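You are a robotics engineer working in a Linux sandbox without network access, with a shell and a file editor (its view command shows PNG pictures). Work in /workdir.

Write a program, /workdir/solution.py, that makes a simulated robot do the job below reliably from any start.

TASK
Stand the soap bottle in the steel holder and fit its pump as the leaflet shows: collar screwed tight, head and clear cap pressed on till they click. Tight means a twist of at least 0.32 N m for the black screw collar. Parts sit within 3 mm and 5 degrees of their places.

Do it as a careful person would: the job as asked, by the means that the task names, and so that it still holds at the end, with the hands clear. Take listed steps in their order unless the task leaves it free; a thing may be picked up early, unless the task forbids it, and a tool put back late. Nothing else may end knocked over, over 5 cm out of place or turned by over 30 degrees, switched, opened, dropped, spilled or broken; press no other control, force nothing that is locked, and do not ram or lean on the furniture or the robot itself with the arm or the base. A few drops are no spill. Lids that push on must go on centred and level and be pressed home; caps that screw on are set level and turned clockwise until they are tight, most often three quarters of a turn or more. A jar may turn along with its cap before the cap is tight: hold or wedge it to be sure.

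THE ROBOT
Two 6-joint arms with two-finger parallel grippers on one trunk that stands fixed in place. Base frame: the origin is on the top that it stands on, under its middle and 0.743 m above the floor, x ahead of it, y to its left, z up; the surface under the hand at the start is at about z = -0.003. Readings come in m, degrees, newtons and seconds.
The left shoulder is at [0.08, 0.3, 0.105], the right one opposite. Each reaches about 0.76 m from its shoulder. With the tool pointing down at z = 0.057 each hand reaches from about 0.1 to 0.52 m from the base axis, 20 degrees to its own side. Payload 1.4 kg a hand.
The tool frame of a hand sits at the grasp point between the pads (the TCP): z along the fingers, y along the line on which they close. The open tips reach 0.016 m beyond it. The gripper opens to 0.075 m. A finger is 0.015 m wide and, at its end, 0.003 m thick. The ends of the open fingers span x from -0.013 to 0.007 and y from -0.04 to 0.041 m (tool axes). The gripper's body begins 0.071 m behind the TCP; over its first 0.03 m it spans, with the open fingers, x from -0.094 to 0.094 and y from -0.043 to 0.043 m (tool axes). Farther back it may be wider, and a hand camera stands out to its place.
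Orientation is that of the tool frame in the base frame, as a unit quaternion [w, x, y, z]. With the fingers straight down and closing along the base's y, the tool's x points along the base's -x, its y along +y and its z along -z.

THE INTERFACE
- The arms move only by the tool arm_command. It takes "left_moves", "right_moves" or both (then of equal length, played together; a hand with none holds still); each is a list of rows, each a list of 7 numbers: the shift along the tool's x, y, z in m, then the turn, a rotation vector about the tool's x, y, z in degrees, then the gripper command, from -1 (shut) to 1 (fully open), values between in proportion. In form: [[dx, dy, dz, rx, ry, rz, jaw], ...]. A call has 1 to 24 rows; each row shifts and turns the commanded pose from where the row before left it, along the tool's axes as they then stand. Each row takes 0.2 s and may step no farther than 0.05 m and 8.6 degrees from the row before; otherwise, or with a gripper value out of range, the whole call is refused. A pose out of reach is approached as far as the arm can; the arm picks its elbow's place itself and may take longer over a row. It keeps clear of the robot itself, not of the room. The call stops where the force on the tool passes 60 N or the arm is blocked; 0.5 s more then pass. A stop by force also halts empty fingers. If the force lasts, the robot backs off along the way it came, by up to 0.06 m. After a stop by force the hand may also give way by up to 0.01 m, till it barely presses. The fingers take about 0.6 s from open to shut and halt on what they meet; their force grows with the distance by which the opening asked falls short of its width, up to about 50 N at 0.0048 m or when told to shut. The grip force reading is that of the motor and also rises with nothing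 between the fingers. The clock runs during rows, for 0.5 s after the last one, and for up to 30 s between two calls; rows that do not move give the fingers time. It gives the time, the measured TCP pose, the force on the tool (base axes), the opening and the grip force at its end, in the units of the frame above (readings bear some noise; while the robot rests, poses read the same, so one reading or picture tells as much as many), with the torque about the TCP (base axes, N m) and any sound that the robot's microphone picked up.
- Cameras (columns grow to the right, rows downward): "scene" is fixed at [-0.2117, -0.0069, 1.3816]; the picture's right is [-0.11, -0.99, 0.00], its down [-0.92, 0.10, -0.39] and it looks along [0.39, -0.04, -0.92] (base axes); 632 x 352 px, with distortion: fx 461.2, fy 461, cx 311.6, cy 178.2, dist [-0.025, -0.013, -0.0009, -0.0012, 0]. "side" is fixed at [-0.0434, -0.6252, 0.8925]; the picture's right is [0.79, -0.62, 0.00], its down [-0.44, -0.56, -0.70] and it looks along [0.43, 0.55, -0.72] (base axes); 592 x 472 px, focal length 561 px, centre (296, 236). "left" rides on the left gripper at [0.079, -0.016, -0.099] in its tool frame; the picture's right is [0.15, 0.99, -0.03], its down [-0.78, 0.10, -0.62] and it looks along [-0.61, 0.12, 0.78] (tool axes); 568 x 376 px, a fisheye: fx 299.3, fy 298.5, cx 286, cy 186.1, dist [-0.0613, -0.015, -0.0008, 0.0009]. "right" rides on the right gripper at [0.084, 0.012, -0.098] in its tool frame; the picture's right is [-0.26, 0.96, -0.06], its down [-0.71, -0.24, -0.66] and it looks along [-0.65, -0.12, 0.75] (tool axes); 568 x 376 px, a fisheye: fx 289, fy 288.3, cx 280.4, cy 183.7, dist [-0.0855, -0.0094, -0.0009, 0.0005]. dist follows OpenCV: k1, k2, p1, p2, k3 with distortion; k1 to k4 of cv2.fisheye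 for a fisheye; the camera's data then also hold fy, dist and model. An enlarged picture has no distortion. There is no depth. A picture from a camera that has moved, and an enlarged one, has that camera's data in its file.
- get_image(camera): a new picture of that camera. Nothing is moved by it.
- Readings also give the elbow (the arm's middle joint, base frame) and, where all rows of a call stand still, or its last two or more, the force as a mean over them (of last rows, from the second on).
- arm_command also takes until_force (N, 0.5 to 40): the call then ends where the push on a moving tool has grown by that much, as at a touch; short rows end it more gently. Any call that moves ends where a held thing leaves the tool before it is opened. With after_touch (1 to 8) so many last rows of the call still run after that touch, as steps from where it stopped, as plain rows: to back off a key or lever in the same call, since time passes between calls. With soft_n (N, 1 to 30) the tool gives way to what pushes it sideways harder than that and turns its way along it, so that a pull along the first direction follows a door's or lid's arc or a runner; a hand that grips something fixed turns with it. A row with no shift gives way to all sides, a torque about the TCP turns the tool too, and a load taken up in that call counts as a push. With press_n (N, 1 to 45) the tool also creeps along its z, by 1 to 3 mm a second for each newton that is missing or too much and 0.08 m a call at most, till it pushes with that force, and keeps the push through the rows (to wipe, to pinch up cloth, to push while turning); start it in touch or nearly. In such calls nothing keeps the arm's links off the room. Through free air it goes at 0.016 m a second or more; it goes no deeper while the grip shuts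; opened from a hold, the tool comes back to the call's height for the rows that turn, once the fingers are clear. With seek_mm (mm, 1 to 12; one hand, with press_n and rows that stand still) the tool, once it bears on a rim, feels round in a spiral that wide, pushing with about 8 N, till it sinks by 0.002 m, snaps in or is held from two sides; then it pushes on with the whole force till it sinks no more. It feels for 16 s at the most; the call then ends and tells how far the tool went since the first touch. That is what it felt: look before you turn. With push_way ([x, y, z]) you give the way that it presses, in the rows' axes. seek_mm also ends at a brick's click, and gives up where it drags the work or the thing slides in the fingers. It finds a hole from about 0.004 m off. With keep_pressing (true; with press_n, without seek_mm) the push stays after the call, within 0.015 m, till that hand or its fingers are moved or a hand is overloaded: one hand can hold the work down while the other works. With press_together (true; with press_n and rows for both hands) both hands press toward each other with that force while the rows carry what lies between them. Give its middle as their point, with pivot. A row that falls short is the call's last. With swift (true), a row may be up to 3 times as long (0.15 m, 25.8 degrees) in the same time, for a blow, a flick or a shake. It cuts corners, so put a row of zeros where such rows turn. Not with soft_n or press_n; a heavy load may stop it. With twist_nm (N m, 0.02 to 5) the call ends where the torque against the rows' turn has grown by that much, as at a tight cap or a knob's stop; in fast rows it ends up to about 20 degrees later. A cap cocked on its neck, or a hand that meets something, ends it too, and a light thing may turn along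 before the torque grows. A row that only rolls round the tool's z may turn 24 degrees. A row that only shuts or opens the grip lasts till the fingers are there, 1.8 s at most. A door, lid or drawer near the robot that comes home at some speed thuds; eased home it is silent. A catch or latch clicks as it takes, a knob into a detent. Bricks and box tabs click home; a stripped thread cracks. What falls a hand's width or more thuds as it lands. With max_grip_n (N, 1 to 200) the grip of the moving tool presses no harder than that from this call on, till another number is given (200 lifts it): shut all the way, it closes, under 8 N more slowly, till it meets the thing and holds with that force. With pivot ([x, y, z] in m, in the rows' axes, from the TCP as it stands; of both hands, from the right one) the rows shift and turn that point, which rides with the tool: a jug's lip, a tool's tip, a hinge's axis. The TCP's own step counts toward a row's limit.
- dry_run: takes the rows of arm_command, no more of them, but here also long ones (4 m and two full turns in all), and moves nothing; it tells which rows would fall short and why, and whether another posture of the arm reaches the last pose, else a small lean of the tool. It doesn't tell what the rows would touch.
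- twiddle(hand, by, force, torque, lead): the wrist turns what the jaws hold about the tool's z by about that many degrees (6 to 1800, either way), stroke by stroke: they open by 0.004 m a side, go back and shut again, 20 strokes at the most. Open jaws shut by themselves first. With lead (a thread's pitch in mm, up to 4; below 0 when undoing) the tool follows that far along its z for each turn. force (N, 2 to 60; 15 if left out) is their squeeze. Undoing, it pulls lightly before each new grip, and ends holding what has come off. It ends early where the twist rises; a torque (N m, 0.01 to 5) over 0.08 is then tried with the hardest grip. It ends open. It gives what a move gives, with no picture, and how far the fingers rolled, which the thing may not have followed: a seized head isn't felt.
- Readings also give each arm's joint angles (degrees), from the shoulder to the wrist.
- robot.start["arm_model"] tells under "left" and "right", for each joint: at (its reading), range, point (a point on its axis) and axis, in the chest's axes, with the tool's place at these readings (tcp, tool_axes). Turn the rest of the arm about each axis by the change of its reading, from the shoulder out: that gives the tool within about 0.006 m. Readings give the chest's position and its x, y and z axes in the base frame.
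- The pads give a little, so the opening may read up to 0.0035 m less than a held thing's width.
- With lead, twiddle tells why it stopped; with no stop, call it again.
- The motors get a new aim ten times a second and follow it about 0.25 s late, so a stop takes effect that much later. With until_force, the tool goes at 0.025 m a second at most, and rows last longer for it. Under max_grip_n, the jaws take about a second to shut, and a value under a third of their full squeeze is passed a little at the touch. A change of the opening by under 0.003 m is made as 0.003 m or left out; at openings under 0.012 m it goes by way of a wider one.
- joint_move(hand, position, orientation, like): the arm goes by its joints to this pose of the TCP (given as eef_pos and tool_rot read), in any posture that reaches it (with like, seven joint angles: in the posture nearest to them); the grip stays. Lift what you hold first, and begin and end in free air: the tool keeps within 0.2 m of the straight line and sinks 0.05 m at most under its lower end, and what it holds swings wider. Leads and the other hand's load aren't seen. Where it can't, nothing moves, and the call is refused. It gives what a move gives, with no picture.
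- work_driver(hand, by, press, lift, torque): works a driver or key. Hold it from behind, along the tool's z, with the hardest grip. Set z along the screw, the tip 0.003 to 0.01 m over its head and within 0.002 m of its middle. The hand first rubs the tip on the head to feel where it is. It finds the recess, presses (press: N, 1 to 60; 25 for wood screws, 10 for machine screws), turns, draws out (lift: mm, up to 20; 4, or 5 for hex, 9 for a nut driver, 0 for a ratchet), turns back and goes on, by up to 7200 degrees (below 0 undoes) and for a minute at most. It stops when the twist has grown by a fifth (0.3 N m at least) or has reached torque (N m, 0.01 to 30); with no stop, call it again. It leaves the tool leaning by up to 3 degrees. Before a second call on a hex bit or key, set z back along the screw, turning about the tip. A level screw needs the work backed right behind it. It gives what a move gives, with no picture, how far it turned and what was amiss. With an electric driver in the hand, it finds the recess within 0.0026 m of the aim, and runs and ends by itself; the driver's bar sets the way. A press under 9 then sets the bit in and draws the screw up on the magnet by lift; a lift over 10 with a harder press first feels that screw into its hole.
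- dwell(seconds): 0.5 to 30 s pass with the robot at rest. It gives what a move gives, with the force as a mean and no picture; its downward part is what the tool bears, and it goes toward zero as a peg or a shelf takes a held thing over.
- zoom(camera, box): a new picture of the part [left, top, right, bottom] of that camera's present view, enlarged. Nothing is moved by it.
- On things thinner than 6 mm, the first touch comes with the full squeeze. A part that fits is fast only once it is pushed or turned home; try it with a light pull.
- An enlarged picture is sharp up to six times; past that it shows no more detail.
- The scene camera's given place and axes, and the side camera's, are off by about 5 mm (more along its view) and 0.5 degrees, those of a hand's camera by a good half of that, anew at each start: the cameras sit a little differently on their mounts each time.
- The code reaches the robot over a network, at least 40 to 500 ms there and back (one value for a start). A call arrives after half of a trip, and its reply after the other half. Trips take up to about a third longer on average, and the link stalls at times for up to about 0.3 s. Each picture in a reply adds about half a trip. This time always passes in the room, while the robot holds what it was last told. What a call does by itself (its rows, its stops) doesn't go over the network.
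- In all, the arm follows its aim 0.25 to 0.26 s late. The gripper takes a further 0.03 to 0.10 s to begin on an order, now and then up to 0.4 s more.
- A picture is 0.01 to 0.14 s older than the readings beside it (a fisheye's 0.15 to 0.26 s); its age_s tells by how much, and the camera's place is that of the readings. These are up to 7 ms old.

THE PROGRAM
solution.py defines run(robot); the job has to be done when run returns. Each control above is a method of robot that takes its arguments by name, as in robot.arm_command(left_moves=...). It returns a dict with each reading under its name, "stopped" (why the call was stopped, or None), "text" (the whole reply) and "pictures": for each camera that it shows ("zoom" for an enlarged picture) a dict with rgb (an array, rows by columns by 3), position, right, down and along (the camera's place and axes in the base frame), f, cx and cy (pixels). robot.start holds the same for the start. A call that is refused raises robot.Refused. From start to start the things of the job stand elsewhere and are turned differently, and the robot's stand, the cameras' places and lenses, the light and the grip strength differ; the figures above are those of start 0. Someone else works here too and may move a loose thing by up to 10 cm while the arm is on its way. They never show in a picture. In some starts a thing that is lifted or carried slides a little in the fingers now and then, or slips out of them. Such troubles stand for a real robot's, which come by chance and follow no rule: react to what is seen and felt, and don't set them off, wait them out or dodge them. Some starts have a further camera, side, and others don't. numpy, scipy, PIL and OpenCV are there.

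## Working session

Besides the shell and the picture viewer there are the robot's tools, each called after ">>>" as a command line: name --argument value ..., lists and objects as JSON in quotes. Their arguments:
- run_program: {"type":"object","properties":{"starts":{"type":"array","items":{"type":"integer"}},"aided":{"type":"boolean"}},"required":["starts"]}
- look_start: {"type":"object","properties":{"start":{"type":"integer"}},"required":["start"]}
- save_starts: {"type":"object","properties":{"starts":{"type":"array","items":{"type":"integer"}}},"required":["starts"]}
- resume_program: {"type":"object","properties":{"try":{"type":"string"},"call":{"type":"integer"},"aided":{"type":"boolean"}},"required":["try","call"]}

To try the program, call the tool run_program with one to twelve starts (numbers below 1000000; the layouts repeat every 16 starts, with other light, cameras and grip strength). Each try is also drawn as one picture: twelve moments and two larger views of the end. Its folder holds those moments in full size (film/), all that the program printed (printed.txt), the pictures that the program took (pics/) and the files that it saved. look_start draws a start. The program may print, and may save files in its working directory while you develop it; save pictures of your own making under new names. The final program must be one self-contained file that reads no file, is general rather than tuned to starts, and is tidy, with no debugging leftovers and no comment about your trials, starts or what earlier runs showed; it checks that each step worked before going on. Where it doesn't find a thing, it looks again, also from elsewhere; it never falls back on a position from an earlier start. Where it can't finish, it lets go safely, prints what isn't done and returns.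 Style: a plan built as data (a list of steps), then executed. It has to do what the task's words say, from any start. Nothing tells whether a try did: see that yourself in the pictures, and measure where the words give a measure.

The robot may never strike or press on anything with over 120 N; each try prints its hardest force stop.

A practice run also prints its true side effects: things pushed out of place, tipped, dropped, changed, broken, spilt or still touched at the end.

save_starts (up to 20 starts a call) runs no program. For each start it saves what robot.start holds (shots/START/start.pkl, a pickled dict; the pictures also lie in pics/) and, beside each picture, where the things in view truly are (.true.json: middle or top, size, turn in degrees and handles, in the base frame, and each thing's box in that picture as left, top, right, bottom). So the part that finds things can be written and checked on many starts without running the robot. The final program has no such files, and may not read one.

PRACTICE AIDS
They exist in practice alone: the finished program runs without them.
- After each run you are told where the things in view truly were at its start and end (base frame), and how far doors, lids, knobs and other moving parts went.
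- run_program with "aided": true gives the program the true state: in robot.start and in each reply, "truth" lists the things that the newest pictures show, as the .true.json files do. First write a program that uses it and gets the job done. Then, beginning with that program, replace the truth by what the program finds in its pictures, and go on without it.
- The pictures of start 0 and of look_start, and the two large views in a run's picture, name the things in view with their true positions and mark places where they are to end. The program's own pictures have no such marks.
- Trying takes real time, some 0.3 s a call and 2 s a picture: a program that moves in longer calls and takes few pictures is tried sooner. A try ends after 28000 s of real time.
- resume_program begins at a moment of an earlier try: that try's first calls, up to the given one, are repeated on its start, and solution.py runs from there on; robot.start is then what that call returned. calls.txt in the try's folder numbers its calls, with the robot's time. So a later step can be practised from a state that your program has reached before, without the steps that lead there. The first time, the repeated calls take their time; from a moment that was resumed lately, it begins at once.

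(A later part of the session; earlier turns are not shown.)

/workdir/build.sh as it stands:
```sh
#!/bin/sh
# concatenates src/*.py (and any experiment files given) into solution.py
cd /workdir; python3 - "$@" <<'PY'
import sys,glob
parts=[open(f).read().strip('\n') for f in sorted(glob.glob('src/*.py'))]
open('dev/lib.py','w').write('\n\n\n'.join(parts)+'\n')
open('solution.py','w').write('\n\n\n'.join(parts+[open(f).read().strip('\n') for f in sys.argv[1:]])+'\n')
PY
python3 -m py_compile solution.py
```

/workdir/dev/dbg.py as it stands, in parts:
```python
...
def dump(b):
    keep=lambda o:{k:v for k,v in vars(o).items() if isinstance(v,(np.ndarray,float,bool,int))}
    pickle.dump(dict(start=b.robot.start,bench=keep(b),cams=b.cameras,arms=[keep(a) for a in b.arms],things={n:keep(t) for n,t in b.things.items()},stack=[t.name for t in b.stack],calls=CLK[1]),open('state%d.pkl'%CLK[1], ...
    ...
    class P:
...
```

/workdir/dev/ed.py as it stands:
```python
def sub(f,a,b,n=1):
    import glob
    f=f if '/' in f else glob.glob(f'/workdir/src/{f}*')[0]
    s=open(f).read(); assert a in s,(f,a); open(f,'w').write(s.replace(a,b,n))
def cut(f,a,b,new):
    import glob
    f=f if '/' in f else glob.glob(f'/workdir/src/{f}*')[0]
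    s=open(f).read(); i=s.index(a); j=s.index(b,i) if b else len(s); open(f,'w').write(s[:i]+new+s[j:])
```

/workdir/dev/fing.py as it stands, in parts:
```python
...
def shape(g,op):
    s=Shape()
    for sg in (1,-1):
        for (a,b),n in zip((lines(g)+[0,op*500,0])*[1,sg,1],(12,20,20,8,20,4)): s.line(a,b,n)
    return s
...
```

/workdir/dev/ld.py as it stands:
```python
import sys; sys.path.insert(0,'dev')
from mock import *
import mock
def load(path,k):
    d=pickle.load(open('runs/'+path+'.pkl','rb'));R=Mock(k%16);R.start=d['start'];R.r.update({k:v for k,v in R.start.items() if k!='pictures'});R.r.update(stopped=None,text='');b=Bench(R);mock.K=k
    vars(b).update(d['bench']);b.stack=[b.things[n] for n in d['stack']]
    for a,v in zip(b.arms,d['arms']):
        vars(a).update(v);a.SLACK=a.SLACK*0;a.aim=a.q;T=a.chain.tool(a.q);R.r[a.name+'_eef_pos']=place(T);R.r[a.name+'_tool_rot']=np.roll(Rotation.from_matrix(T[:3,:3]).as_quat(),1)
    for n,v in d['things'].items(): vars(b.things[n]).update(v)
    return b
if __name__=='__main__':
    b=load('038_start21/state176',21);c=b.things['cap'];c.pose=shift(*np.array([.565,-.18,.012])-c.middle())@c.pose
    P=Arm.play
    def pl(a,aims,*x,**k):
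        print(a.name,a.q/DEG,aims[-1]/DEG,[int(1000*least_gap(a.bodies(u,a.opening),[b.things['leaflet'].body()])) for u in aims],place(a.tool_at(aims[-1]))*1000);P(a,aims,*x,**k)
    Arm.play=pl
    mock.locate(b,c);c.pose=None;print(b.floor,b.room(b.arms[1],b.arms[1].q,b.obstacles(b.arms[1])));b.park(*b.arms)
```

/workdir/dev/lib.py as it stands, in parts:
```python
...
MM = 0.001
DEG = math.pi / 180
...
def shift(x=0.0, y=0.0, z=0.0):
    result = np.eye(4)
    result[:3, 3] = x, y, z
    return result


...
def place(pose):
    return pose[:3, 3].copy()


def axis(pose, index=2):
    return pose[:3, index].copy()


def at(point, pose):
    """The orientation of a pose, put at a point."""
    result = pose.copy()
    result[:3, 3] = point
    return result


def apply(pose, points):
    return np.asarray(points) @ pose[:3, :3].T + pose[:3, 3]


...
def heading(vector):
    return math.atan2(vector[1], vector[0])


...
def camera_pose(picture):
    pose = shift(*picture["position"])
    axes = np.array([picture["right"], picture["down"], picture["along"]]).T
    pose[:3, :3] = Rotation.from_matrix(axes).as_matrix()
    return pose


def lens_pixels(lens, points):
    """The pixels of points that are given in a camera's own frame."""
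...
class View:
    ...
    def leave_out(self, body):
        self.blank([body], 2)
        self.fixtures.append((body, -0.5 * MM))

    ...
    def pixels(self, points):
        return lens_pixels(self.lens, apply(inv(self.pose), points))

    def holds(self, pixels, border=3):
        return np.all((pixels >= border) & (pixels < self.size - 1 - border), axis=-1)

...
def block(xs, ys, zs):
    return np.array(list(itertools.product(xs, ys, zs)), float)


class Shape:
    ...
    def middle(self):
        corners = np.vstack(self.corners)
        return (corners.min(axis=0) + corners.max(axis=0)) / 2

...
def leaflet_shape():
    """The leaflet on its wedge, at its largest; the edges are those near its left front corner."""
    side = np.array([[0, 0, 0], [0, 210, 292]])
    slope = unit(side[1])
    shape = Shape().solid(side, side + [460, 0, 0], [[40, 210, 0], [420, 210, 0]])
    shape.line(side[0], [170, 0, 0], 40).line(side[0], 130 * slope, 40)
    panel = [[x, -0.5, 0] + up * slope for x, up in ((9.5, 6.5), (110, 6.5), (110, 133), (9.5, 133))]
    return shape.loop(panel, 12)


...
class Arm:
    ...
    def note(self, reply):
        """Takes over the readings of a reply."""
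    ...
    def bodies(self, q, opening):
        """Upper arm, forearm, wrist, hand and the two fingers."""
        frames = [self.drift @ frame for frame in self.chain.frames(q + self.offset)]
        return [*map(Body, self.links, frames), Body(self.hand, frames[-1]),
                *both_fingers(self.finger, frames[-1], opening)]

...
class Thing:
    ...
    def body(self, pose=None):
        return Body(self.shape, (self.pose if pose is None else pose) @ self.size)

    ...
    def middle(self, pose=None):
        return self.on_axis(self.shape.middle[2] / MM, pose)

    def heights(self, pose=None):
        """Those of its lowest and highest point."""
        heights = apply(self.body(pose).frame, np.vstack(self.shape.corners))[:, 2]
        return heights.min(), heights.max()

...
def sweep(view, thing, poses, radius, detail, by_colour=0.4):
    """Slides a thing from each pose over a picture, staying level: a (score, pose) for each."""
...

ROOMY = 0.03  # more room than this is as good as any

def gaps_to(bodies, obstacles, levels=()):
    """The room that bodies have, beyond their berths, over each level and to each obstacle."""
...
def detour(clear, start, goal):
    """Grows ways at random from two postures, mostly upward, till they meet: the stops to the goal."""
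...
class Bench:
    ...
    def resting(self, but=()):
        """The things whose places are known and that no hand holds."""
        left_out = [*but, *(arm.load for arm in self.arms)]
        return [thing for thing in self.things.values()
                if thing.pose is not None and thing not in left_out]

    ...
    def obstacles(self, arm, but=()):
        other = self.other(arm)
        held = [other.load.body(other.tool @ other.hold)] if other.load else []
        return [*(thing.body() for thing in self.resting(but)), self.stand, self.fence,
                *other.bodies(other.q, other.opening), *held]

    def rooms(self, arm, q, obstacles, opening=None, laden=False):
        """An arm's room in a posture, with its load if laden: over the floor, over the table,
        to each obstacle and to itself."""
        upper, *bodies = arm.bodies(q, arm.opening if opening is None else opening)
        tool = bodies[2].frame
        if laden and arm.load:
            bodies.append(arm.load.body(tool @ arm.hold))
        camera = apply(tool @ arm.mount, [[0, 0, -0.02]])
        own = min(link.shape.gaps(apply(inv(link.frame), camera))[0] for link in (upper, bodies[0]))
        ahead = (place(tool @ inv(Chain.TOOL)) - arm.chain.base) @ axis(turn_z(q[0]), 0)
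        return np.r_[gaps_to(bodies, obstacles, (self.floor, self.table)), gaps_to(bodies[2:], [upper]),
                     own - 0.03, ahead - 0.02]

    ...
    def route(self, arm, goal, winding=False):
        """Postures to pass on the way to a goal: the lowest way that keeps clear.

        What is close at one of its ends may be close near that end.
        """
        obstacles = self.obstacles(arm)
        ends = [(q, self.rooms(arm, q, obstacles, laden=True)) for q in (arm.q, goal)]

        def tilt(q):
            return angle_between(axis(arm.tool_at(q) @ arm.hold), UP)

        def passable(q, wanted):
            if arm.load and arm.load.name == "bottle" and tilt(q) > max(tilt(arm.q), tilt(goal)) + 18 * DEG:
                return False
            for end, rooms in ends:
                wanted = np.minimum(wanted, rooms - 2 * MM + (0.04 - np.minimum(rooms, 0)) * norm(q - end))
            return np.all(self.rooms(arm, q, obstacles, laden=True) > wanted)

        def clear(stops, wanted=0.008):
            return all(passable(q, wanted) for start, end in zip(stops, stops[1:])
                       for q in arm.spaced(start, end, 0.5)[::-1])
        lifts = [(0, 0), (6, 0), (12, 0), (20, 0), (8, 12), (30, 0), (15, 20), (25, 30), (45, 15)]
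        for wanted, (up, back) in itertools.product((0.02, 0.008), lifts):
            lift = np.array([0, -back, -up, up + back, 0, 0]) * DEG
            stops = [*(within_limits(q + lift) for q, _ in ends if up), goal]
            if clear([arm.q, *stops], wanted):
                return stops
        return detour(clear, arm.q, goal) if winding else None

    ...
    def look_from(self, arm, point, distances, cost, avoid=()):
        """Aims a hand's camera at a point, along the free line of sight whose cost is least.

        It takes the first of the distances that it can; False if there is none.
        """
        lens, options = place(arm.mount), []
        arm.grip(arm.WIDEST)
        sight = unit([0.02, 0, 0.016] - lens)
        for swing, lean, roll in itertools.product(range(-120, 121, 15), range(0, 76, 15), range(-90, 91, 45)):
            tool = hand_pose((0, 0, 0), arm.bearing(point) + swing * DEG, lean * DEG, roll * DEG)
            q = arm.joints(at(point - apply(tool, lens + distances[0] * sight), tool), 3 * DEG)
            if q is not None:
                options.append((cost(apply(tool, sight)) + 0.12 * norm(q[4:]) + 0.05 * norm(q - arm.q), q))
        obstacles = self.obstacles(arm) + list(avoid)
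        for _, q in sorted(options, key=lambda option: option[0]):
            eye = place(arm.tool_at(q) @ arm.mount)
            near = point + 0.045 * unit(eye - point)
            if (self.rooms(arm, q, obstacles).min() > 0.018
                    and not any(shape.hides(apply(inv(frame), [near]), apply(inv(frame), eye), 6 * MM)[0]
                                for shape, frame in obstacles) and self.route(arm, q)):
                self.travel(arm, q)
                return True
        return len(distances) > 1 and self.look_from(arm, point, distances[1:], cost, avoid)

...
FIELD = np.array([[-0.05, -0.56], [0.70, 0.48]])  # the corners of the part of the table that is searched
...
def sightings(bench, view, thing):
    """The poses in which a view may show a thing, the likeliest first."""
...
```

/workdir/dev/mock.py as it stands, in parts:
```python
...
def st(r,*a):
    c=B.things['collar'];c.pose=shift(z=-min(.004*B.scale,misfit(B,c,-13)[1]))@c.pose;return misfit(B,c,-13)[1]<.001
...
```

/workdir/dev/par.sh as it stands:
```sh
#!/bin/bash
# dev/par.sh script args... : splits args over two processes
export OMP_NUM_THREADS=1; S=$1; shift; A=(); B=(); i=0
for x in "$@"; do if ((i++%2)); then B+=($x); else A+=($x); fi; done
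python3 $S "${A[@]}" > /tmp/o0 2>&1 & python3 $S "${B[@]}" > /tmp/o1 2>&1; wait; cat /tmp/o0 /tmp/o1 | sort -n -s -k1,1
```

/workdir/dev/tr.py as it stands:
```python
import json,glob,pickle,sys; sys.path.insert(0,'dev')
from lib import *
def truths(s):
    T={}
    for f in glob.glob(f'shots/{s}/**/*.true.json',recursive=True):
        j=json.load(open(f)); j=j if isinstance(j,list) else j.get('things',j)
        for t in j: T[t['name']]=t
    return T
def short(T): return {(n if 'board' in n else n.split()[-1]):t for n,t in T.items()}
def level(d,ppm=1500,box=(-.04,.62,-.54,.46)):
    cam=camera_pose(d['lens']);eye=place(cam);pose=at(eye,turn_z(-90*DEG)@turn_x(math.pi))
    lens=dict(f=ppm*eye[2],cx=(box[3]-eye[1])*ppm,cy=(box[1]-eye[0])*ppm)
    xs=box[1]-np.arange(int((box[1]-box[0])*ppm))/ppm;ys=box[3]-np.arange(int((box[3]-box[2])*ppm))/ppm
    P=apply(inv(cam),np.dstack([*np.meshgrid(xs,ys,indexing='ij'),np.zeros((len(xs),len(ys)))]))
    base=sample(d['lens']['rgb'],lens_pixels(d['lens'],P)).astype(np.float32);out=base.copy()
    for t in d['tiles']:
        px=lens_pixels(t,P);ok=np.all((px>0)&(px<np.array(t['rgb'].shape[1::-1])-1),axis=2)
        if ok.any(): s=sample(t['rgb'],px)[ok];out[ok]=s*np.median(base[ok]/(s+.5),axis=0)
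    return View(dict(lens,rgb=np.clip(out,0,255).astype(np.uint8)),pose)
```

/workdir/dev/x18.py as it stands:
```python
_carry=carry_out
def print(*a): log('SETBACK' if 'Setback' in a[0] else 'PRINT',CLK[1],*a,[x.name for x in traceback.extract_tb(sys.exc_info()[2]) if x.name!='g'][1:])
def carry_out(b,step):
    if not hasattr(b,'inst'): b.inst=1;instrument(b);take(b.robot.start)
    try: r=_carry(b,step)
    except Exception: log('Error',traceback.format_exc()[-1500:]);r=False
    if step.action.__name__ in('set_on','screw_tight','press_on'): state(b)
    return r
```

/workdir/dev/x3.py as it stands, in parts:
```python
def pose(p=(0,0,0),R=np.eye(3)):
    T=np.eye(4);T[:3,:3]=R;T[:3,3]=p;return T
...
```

View /workdir/v/a.png

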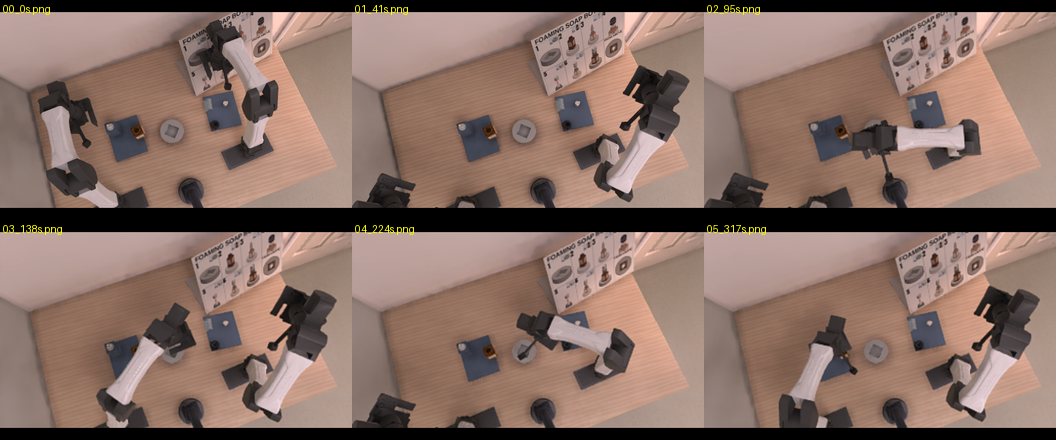

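```bash
cd /workdir && python3 - <<'EOF'
import sys; sys.path.insert(0,'dev')
from ed import *
sub('/workdir/dev/ld.py',"038_start21/state176","039_start21/state192")
sub('/workdir/dev/ld.py',"int(1000*least_gap(a.bodies(u,a.opening),[b.things['leaflet'].body()]))","int(1000*gaps_to(a.bodies(u,a.opening),[b.things['leaflet'].body()])[0])")
EOF
python3 dev/ld.py; sed -n '82,95p' runs/039_start21/calls.txt | tr '\n' ';'; python3 - <<'EOF'
import json,glob
for f in sorted(glob.glob('/workdir/runs/039_start21/pics/*.json')):
    n=int(f.split('/')[-1].split('_')[0])
    if 93<n<110: j=json.load(open(f));print(f[-16:],j.get('position'))
EOF
```

```text
right [ 16. -24.  38.  74.  14. -74.] [ 16. -24.  18.  84.  14. -74.] [30, 30, 30] [ 256. -243.  192.]
right [ 16. -24.  18.  84.  14. -74.] [ 34.  27. -23.  67. -41.  54.] [30, 30, 30, 30, 30, 30, 30, 30, 30, 30, 30, 30, 30, 30, 30, 30, 30, 30, 30, 30, 30, 30, 30] [ 477. -107.  162.]
right [ 34.  27. -23.  67. -41.  54.] [ 34.  27.  -3.  47. -41.  54.] [24, 23, 18] [ 476. -108.   74.]
right [ 34.  27.  -3.  47. -41.  54.] [ 36.  45. -32.  74. -45.  76.] [24, 29, 29] [498. -87.  74.]
0.042374594900388696 0.029551841010685965
right [ 36.  45. -32.  74. -45.  76.] [ 36.  45. -52.  84. -45.  76.] [30, 30, 30] [515. -75. 167.]
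right [ 36.  45. -52.  84. -45.  76.] [-40. -32. -24.  84.   0.   0.] [26, 27, 15, 18, 30, 30, 30, 30, 30, 30, 30, 30, 30, 30, 30, 30, 30, 30, 30, 30, 30, 30] [ 192. -404.  427.]
right [-40. -32. -24.  84.  -0.   0.] [-40. -32.  -4.  83.   0.   0.] [30, 30, 30, 30] [ 207. -417.  325.]
82 104.0 s zoom;83 108.7 s arm_command;84 113.3 s arm_command;85 114.5 s arm_command;86 114.6 s zoom;87 114.8 s zoom;88 116.5 s arm_command;89 116.6 s zoom;90 116.8 s zoom;91 119.6 s arm_command;92 124.8 s arm_command;93 126.2 s arm_command;94 126.2 s get_image;95 126.6 s zoom;cs/099_zoom.json [0.3679, -0.046, 0.0872]
cs/100_zoom.json [0.3679, -0.046, 0.087]
cs/102_zoom.json [0.4087, -0.0015, 0.0867]
cs/103_zoom.json [0.4087, -0.0015, 0.0868]
s/108_scene.json [0.0804, 0.0032, 1.1211]
cs/109_zoom.json [0.0804, 0.0032, 1.1211]
```

```bash
cd /workdir && cat > /tmp/t.py <<'EOF'
import sys; sys.path.insert(0,'dev')
from ld import *
b=load('039_start21/state192',21);st=b.robot.start;ims=[]
off=place(b.things['holder'].pose)-[.269,-.022,-.006];print(off*1000,place(b.things['leaflet'].pose)*1000,heading(axis(b.things['leaflet'].pose,0))/DEG,short(truths(5))['leaflet'])
for c in ('side','scene'):
    p=st['pictures'][c];im=cv2.resize(p['rgb'],None,fx=1.6,fy=1.6);cam=camera_pose(p)
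    B=[b.things['leaflet'].body()]
    for a in b.arms: a.note(st);B+=a.bodies(a.q,.075)
    for x in B:
        for C in x.shape.corners:
            u=lens_pixels(p,apply(inv(cam),apply(x.frame,C)-off))*1.6;cv2.polylines(im,[cv2.convexHull(np.int32(u))],True,(255,0,0),1)
    ims.append(im[:,:940])
cv2.imwrite('v/a.png',np.vstack(ims)[...,::-1])
EOF
python3 /tmp/t.py
```

```text
[13.  4. -2.] [ 398. -189.   -8.] -81.73095366790523 {'name': 'pump leaflet', 'centre': [0.509, -0.394, 0.131], 'size': [0.435, 0.2, 0.275], 'yaw': -82.0, 'tilt': 0, 'foot_top_z': [-0.006, 0.269], 'box': [-1, 130, 18, 181]}
```

View /workdir/v/a.png

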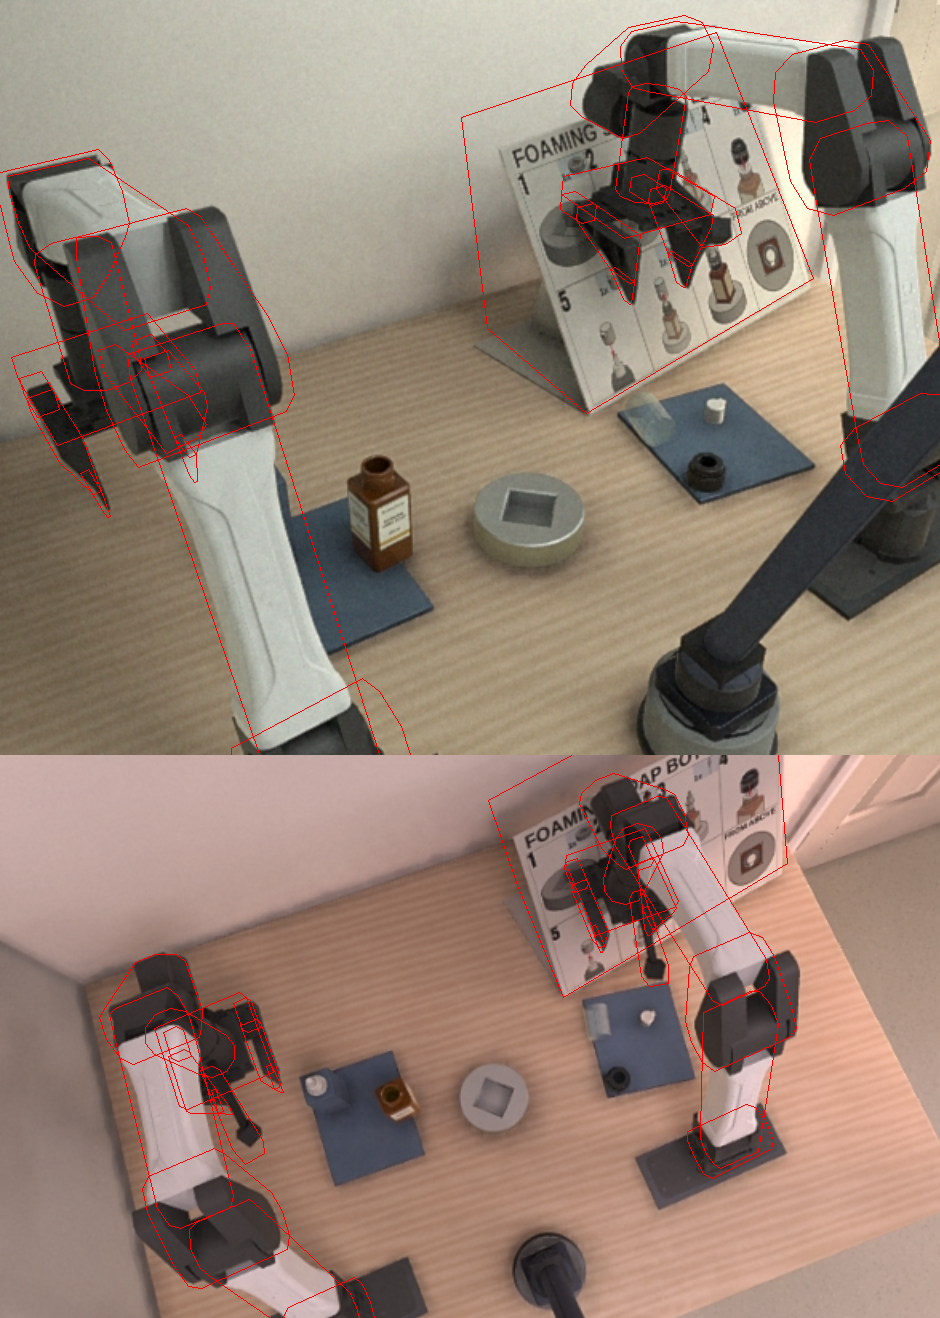

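```bash
cd /workdir
python3 - <<'EOF'
import sys; sys.path.insert(0,'dev')
from ed import *
sub('40','[[40, 210, 0], [420, 210, 0]]','[[0, 210, 0], [460, 210, 0]]')
sub('70','ROOMY = 0.03 ','ROOMY = 0.04 ')
sub('70','''    def rooms(self''','''    def halo(self):
        """More room round the leaflet, which stands where the outstretched arms are least exact."""
        return [thing.body(thing.pose @ shift(side * 0.035, -0.03, 0.02))
                for thing in self.resting() if thing.name == "leaflet" for side in (-1, 1)]

    def rooms(self''')
sub('70','''        obstacles = self.obstacles(arm)
        ends =''','''        obstacles = self.obstacles(arm) + self.halo()
        ends =''')
sub('70','obstacles = self.obstacles(arm) + list(avoid)\n','obstacles, halo = self.obstacles(arm) + list(avoid), self.halo()\n')
sub('70','self.rooms(arm, q, obstacles).min() > 0.018','self.rooms(arm, q, obstacles + halo).min() > 0.018')
cut('70','            for end, rooms in ends:','        def clear','''            eased = [rooms - 2 * MM + (4 * wanted - np.minimum(rooms, 0)) * norm(q - end) for end, rooms in ends]
            return np.all(self.rooms(arm, q, obstacles, laden=True) > np.minimum(wanted, np.minimum(*eased)))

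''')
sub('70','itertools.product((0.02, 0.008), lifts)','itertools.product((0.035, 0.02, 0.008), lifts)')
sub('70','        return detour(clear, arm.q, goal) if winding else None','''        if winding:
            return detour(functools.partial(clear, wanted=0.02), arm.q, goal) or detour(clear, arm.q, goal)
        return None''')
EOF
./build.sh dev/dbg.py dev/x18.py; cat > /tmp/t.py <<'EOF'
import sys; sys.path.insert(0,'dev')
from sv import *
for k in (22,18,13):
    s,b,v,T=load(k)
    for n,t in b.things.items():
        if n=='cap': break
        t.pose=next(sightings(b,v,t));v.leave_out(t.body())
    c=np.array(T['cap']['centre']);sw=lib.sweep;L=[]
    def s2(view,thing,poses,radius,detail,by_colour=.4):
        r=sw(view,thing,poses,radius,detail,by_colour)
        if radius>.03:
            for bc in (0,.2,.4):
                f=_bf(sw(view,thing,poses,radius,detail,bc));P=[]
                for x,p in f:
                    if all(norm(t.middle(p)-t.middle(q))>.025 for _,q in P): P.append((x,p))
                print(s,bc,*['%d%s'%(x*100,'*' if norm((t.middle(p)-c)[:2])<.03 else '') for x,p in P[:22]])
        return r
    from sv import _bf
    lib.sweep=s2;next(sightings(b,v,t));lib.sweep=sw
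EOF
python3 /tmp/t.py
```

```text
21 0 39 37 31 28 27 26 26 26 23 22* 22 22 21 20 20 20 19 19 19 19 19 18
21 0.2 44 37 36 28 27 26 26 25 25 23 23 23 22 22 21 21 20 20 20 20 20 20
21 0.4 51 38 37 35 34 33 31 31 30 29 28 28 27 27 27* 27 27 27 26 25 25 25
17 0 35 31 29* 28 25 25 24 23 22 22 22 22 21 21 21 20 20 20 20 20 20 20
17 0.2 41 38* 32 29 28 28 27 27 27 25 25 24 24 23 23 23 23 23 22 22 22 21
17 0.4 48 47* 38 37 35 35 35 33 33 31 31 31 30 30 30 30 30 29 27 27 27 26
13 0 39 35 30* 29 29 25 24 23 23 22 22 22 22 22 21 21 21 21 21 20 20 19
13 0.2 48 38 35 35* 29 28 27 27 27 26 26 26 26 25 25 25 25 24 24 24 23 23
13 0.4 56 46* 42 41 37 36 35 35 33 33 33 32 32 32 31 30 30 29 29 27 27 27
```

```bash
cd /workdir && cat > /tmp/c.py <<'EOF'
import sys; sys.path.insert(0,'dev')
from sv import *
from sv import _bf
for k in map(int,sys.argv[1:]):
    s,b,v,T=load(k);f=f'/tmp/pose{k}.pkl';P=pickle.load(open(f,'rb')) if os.path.exists(f) else {}
    for n,t in b.things.items():
        if n=='cap': break
        t.pose=P[n]=P[n] if n in P else next(sightings(b,v,t));v.leave_out(t.body())
    pickle.dump(P,open(f,'wb'))
    c=np.array(T['cap']['centre']);step=.12*v.pose[2,3]
    spots=block(*(np.arange(near+step/2,far,step) for near,far in FIELD.T),[0]);spots=spots[v.holds(v.pixels(spots))]
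    rs=[shift(z=-t.heights(r)[0])@at(-t.middle(r)*[1,1,0],r) for r in t.rough_rests];poses=[shift(*x)@r for x in spots for r in rs];o=[]
    for det,bc in ((28,.4),(40,.4),(40,.15),(40,0)):
        f=_bf(sweep(v,t,poses,.55*step,det,bc));Q=[]
        for x,p in f:
            if all(norm(t.middle(p)-t.middle(q))>.025 for _,q in Q): Q.append((x,p))
            if len(Q)>40: break
        o.append(next((i for i,(x,p) in enumerate(Q) if norm((t.middle(p)-c)[:2])<.025),99))
    print(k,s,*o,flush=True)
EOF
dev/par.sh /tmp/c.py $(seq 0 29) | tr '\n' '|'
```

```text
0 0 1 1 1 2|1 1 0 0 0 1|2 2 0 0 0 0|3 3 0 0 0 0|4 4 0 0 0 0|5 5 0 0 0 1|6 6 4 6 2 0|7 7 1 0 0 0|8 8 0 0 0 0|9 9 1 0 0 2|10 10 0 0 0 0|11 11 0 0 0 0|12 12 0 0 0 0|13 13 1 1 1 0|14 14 0 0 1 1|15 15 0 0 0 0|16 16 0 0 0 1|17 30 0 0 0 0|18 17 1 0 0 0|19 18 0 0 0 1|20 19 0 0 0 0|21 20 0 0 0 0|22 21 14 9 32 1|23 22 0 0 0 0|24 23 1 0 1 5|25 24 0 0 0 0|26 25 0 0 0 0|27 29 0 0 0 1|28 31 1 0 3 5|29 46 99 13 5 5|
```

```bash
cd /workdir && grep -A44 "== set_on head" runs/039_start3/log.txt | cut -c1-150
```

```text
== set_on head [774.6, 653] cpu 90
  recog 661 head #64 [0.73 0.69] sup 162 False [ 381. -226.    0.] t89 h-87
  recog 667 head #65 [0.75 0.68 0.63] sup 229 True [ 381. -227.    0.] t89 h-87
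 plan head right LAYOVER 0 q [  -5.   21.   21.   54.   47. -100.] lean 48
  meas 673 head #66 sc [0.59]  at [ 377.5 -226.1   -3.1] t90 hold [40.1  2.8 44.7]
  meas 675 head #67 sc [0.54]  at [ 378.  -226.3   -3.5] t90 hold [16.2 -1.2 21.9]
  meas 677 head #68 sc [0.5]  at [ 378.  -225.7   -3.4] t90 hold [ 0.8 -0.3  8.8]
  gripped 24.0
  meas 681 head #69 sc [0.71]  at [ 380.2 -224.4   30.5] t89 hold [ 0.7 -2.5  8.4]
  recog 697 head #70 [0.77 0.75] sup 196 True [ 273. -181.    2.] t179 h-157
 plan head right LAYOVER 90 q [-2.  2. 50. 39. 29. 85.] lean 29
  meas 701 head #71 sc [0.71]  at [ 271.9 -179.5    1.4] t179 hold [-24.6   2.   51. ]
  meas 703 head #72 sc [0.69]  at [ 271.6 -179.1    0.9] t179 hold [-12.8   2.3  29.5]
  meas 705 head #73 sc [0.72]  at [ 271.8 -179.2    0.6] t179 hold [-1.9  2.6 10. ]
  gripped 19.2
  meas 711 head #74 sc [0.63]  at [ 270.3 -180.1   37.1] t179 hold [-1.5  0.4  9.6]
  recog 730 head #75 [0.72 0.72] sup 166 True [ 305. -167.    1.] t90 h117
 plan head left LAYOVER 0 q [-63.  30.  13.  -5.  -1.   1.] lean 48
  meas 737 head #76 sc [0.83]  at [ 306.5 -165.3    3.4] t90 hold [36.  2. 36.]
  meas 739 head #77 sc [0.81]  at [ 307.7 -164.3    3.4] t90 hold [19.3 -2.4 22. ]
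  meas 741 head #78 sc [0.77]  at [ 305.7 -165.4    3.1] t90 hold [ 5.2 -2.8 10.3]
  gripped 24.0
  meas 749 head #79 sc [0.66]  at [ 309.5 -163.5   34.9] t89 hold [0.2 2.8 9.6]
  recog 769 head #80 [0.73 0.76] sup 173 True [269. 372.   5.] t1 h-13
 plan head left direct q [ 21.  -7.  44.  47. -18.  83.] lean 17
  meas 772 head #81 sc [0.79]  at [264.8 372.7   1.8] t1 hold [19.1 -4.6 52.3]
  meas 774 head #82 sc [0.79]  at [263.9 373.6   1.5] t1 hold [ 8.  -2.1 27.1]
  meas 776 head #83 sc [0.78]  at [263.9 372.3   1.5] t1 hold [ 1.7 -1.9  8.6]
  gripped 19.2
  meas 780 head #84 sc [0.72]  at [265.  373.1  39.8] t1 hold [ 1.1 -0.1  7.6]
 watch ('left', array([-49.,  32., -42.,  81.,  -7.,  20.])) ('right', array([ 14., -44.,  69.,  -7.,  44.,  76.]))
  meas 787 head #85 sc [0.68 0.6 ] [0.57 0.59] side 1.8 z 55.3 tilt 1.0 spin -0.6 P106.08 hold [0.2 0.1 8.8]
  meas 793 head #86 sc [0.74 0.32] [0.56 0.58] side 2.0 z 61.5 tilt 0.3 spin 0.1 P106.11 hold [0.6 0.  8.4]
  meas 802 head #87 sc [0.74 0.61] [0.56 0.58] side 0.8 z 44.0 tilt 0.1 spin -1.0 P106.10 hold [0.3 0.1 8.7]
  push 804 3  F [-0.8 -0.6  0.9]
  meas 806 head #88 sc [0.74 0.59] [0.58 0.59] side 0.3 z 34.8 tilt 0.2 spin -0.9 P106.12 hold [0.5 0.1 8.5]
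   !! [1019.4, 809] None snap
  push 809 48 click F [ 0.9 -1.4 11.1]
  meas 815 head #89 sc [0.64 0.56] [0.59 0.64] side 0.2 z 29.0 tilt 0.4 spin -1.2 P106.11 hold [ 4.7 -0.4 30. ]
TRUE holder[344 -25  10] y-179 t0 bottle[ 0  0 47] y-179 t0 pump[-1  1 71] y-61 t0 collar[  0   0 100] y5 t0 head[ -1  -2 139] y0 t0 cap[-156 -280    
== press_on head [1034.7, 819] cpu 117
TRUE holder[344 -25  10] y-179 t0 bottle[ 0  0 47] y-179 t0 pump[-1  1 71] y-61 t0 collar[  0   0 100] y5 t0 head[ -1  -2 139] y0 t0 cap[-156 -280    
== set_on cap [1034.7, 821] cpu 117
  recog 827 cap #90 [0.62 0.6 ] sup 121 True [ 182. -305.   12.] t91 h0
 plan cap right direct q [-1. 15. 35. 68. -1. -0.] lean 29
```

```bash
cd /workdir && python3 - <<'EOF'
import cv2,glob,numpy as np
L=lambda k:cv2.imread(glob.glob(f'runs/039_start3/m{k:03d}_*')[0])
a=L(65);b=np.hstack([L(75),L(69)])
c=lambda im:np.hstack([cv2.resize(im[110:370,110+480*i:370+480*i],(360,360)) for i in range(3)])
cv2.imwrite('v/a.png',np.vstack([c(a),c(b)]))
EOF
```

```text
(no output)
```

View /workdir/v/a.png

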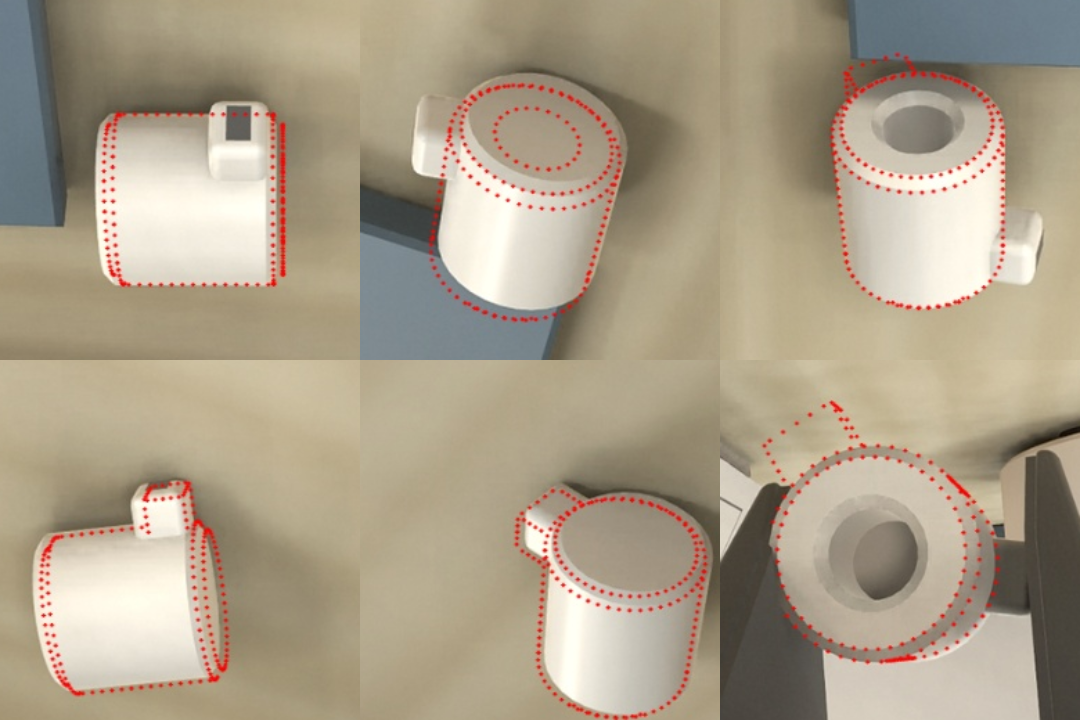

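```bash
cd /workdir && wc -l src/*.py && ls dev | head -80
```

```text
    21 src/00_head.py
   100 src/10_geom.py
   155 src/30_view.py
   246 src/40_shape.py
   109 src/50_fit.py
   204 src/55_arm.py
   144 src/60_things.py
   191 src/70_bench.py
   110 src/75_survey.py
    99 src/80_calib.py
   175 src/82_inspect.py
   238 src/85_grasp.py
   232 src/88_fitting.py
    55 src/95_plan.py
  2079 total
base.py
cal0.py
cal1.py
dbg.py
ed.py
fing.py
g.py
geo.py
geo2.py
geo3.py
kin.py
last.sh
ld.py
lib.py
m.py
mock.py
mont.py
mosaic.py
par.sh
pick.py
rect.py
s.sh
show.py
state.pkl
sv.py
t.py
tr.py
truth.txt
vis0.py
x1.py
x10.py
x11.py
x12.py
x13.py
x14.py
x15.py
x16.py
x17.py
x18.py
x2.py
x3.py
x4.py
x5.py
x6.py
x7.py
x8.py
x9.py
xlib.py
```

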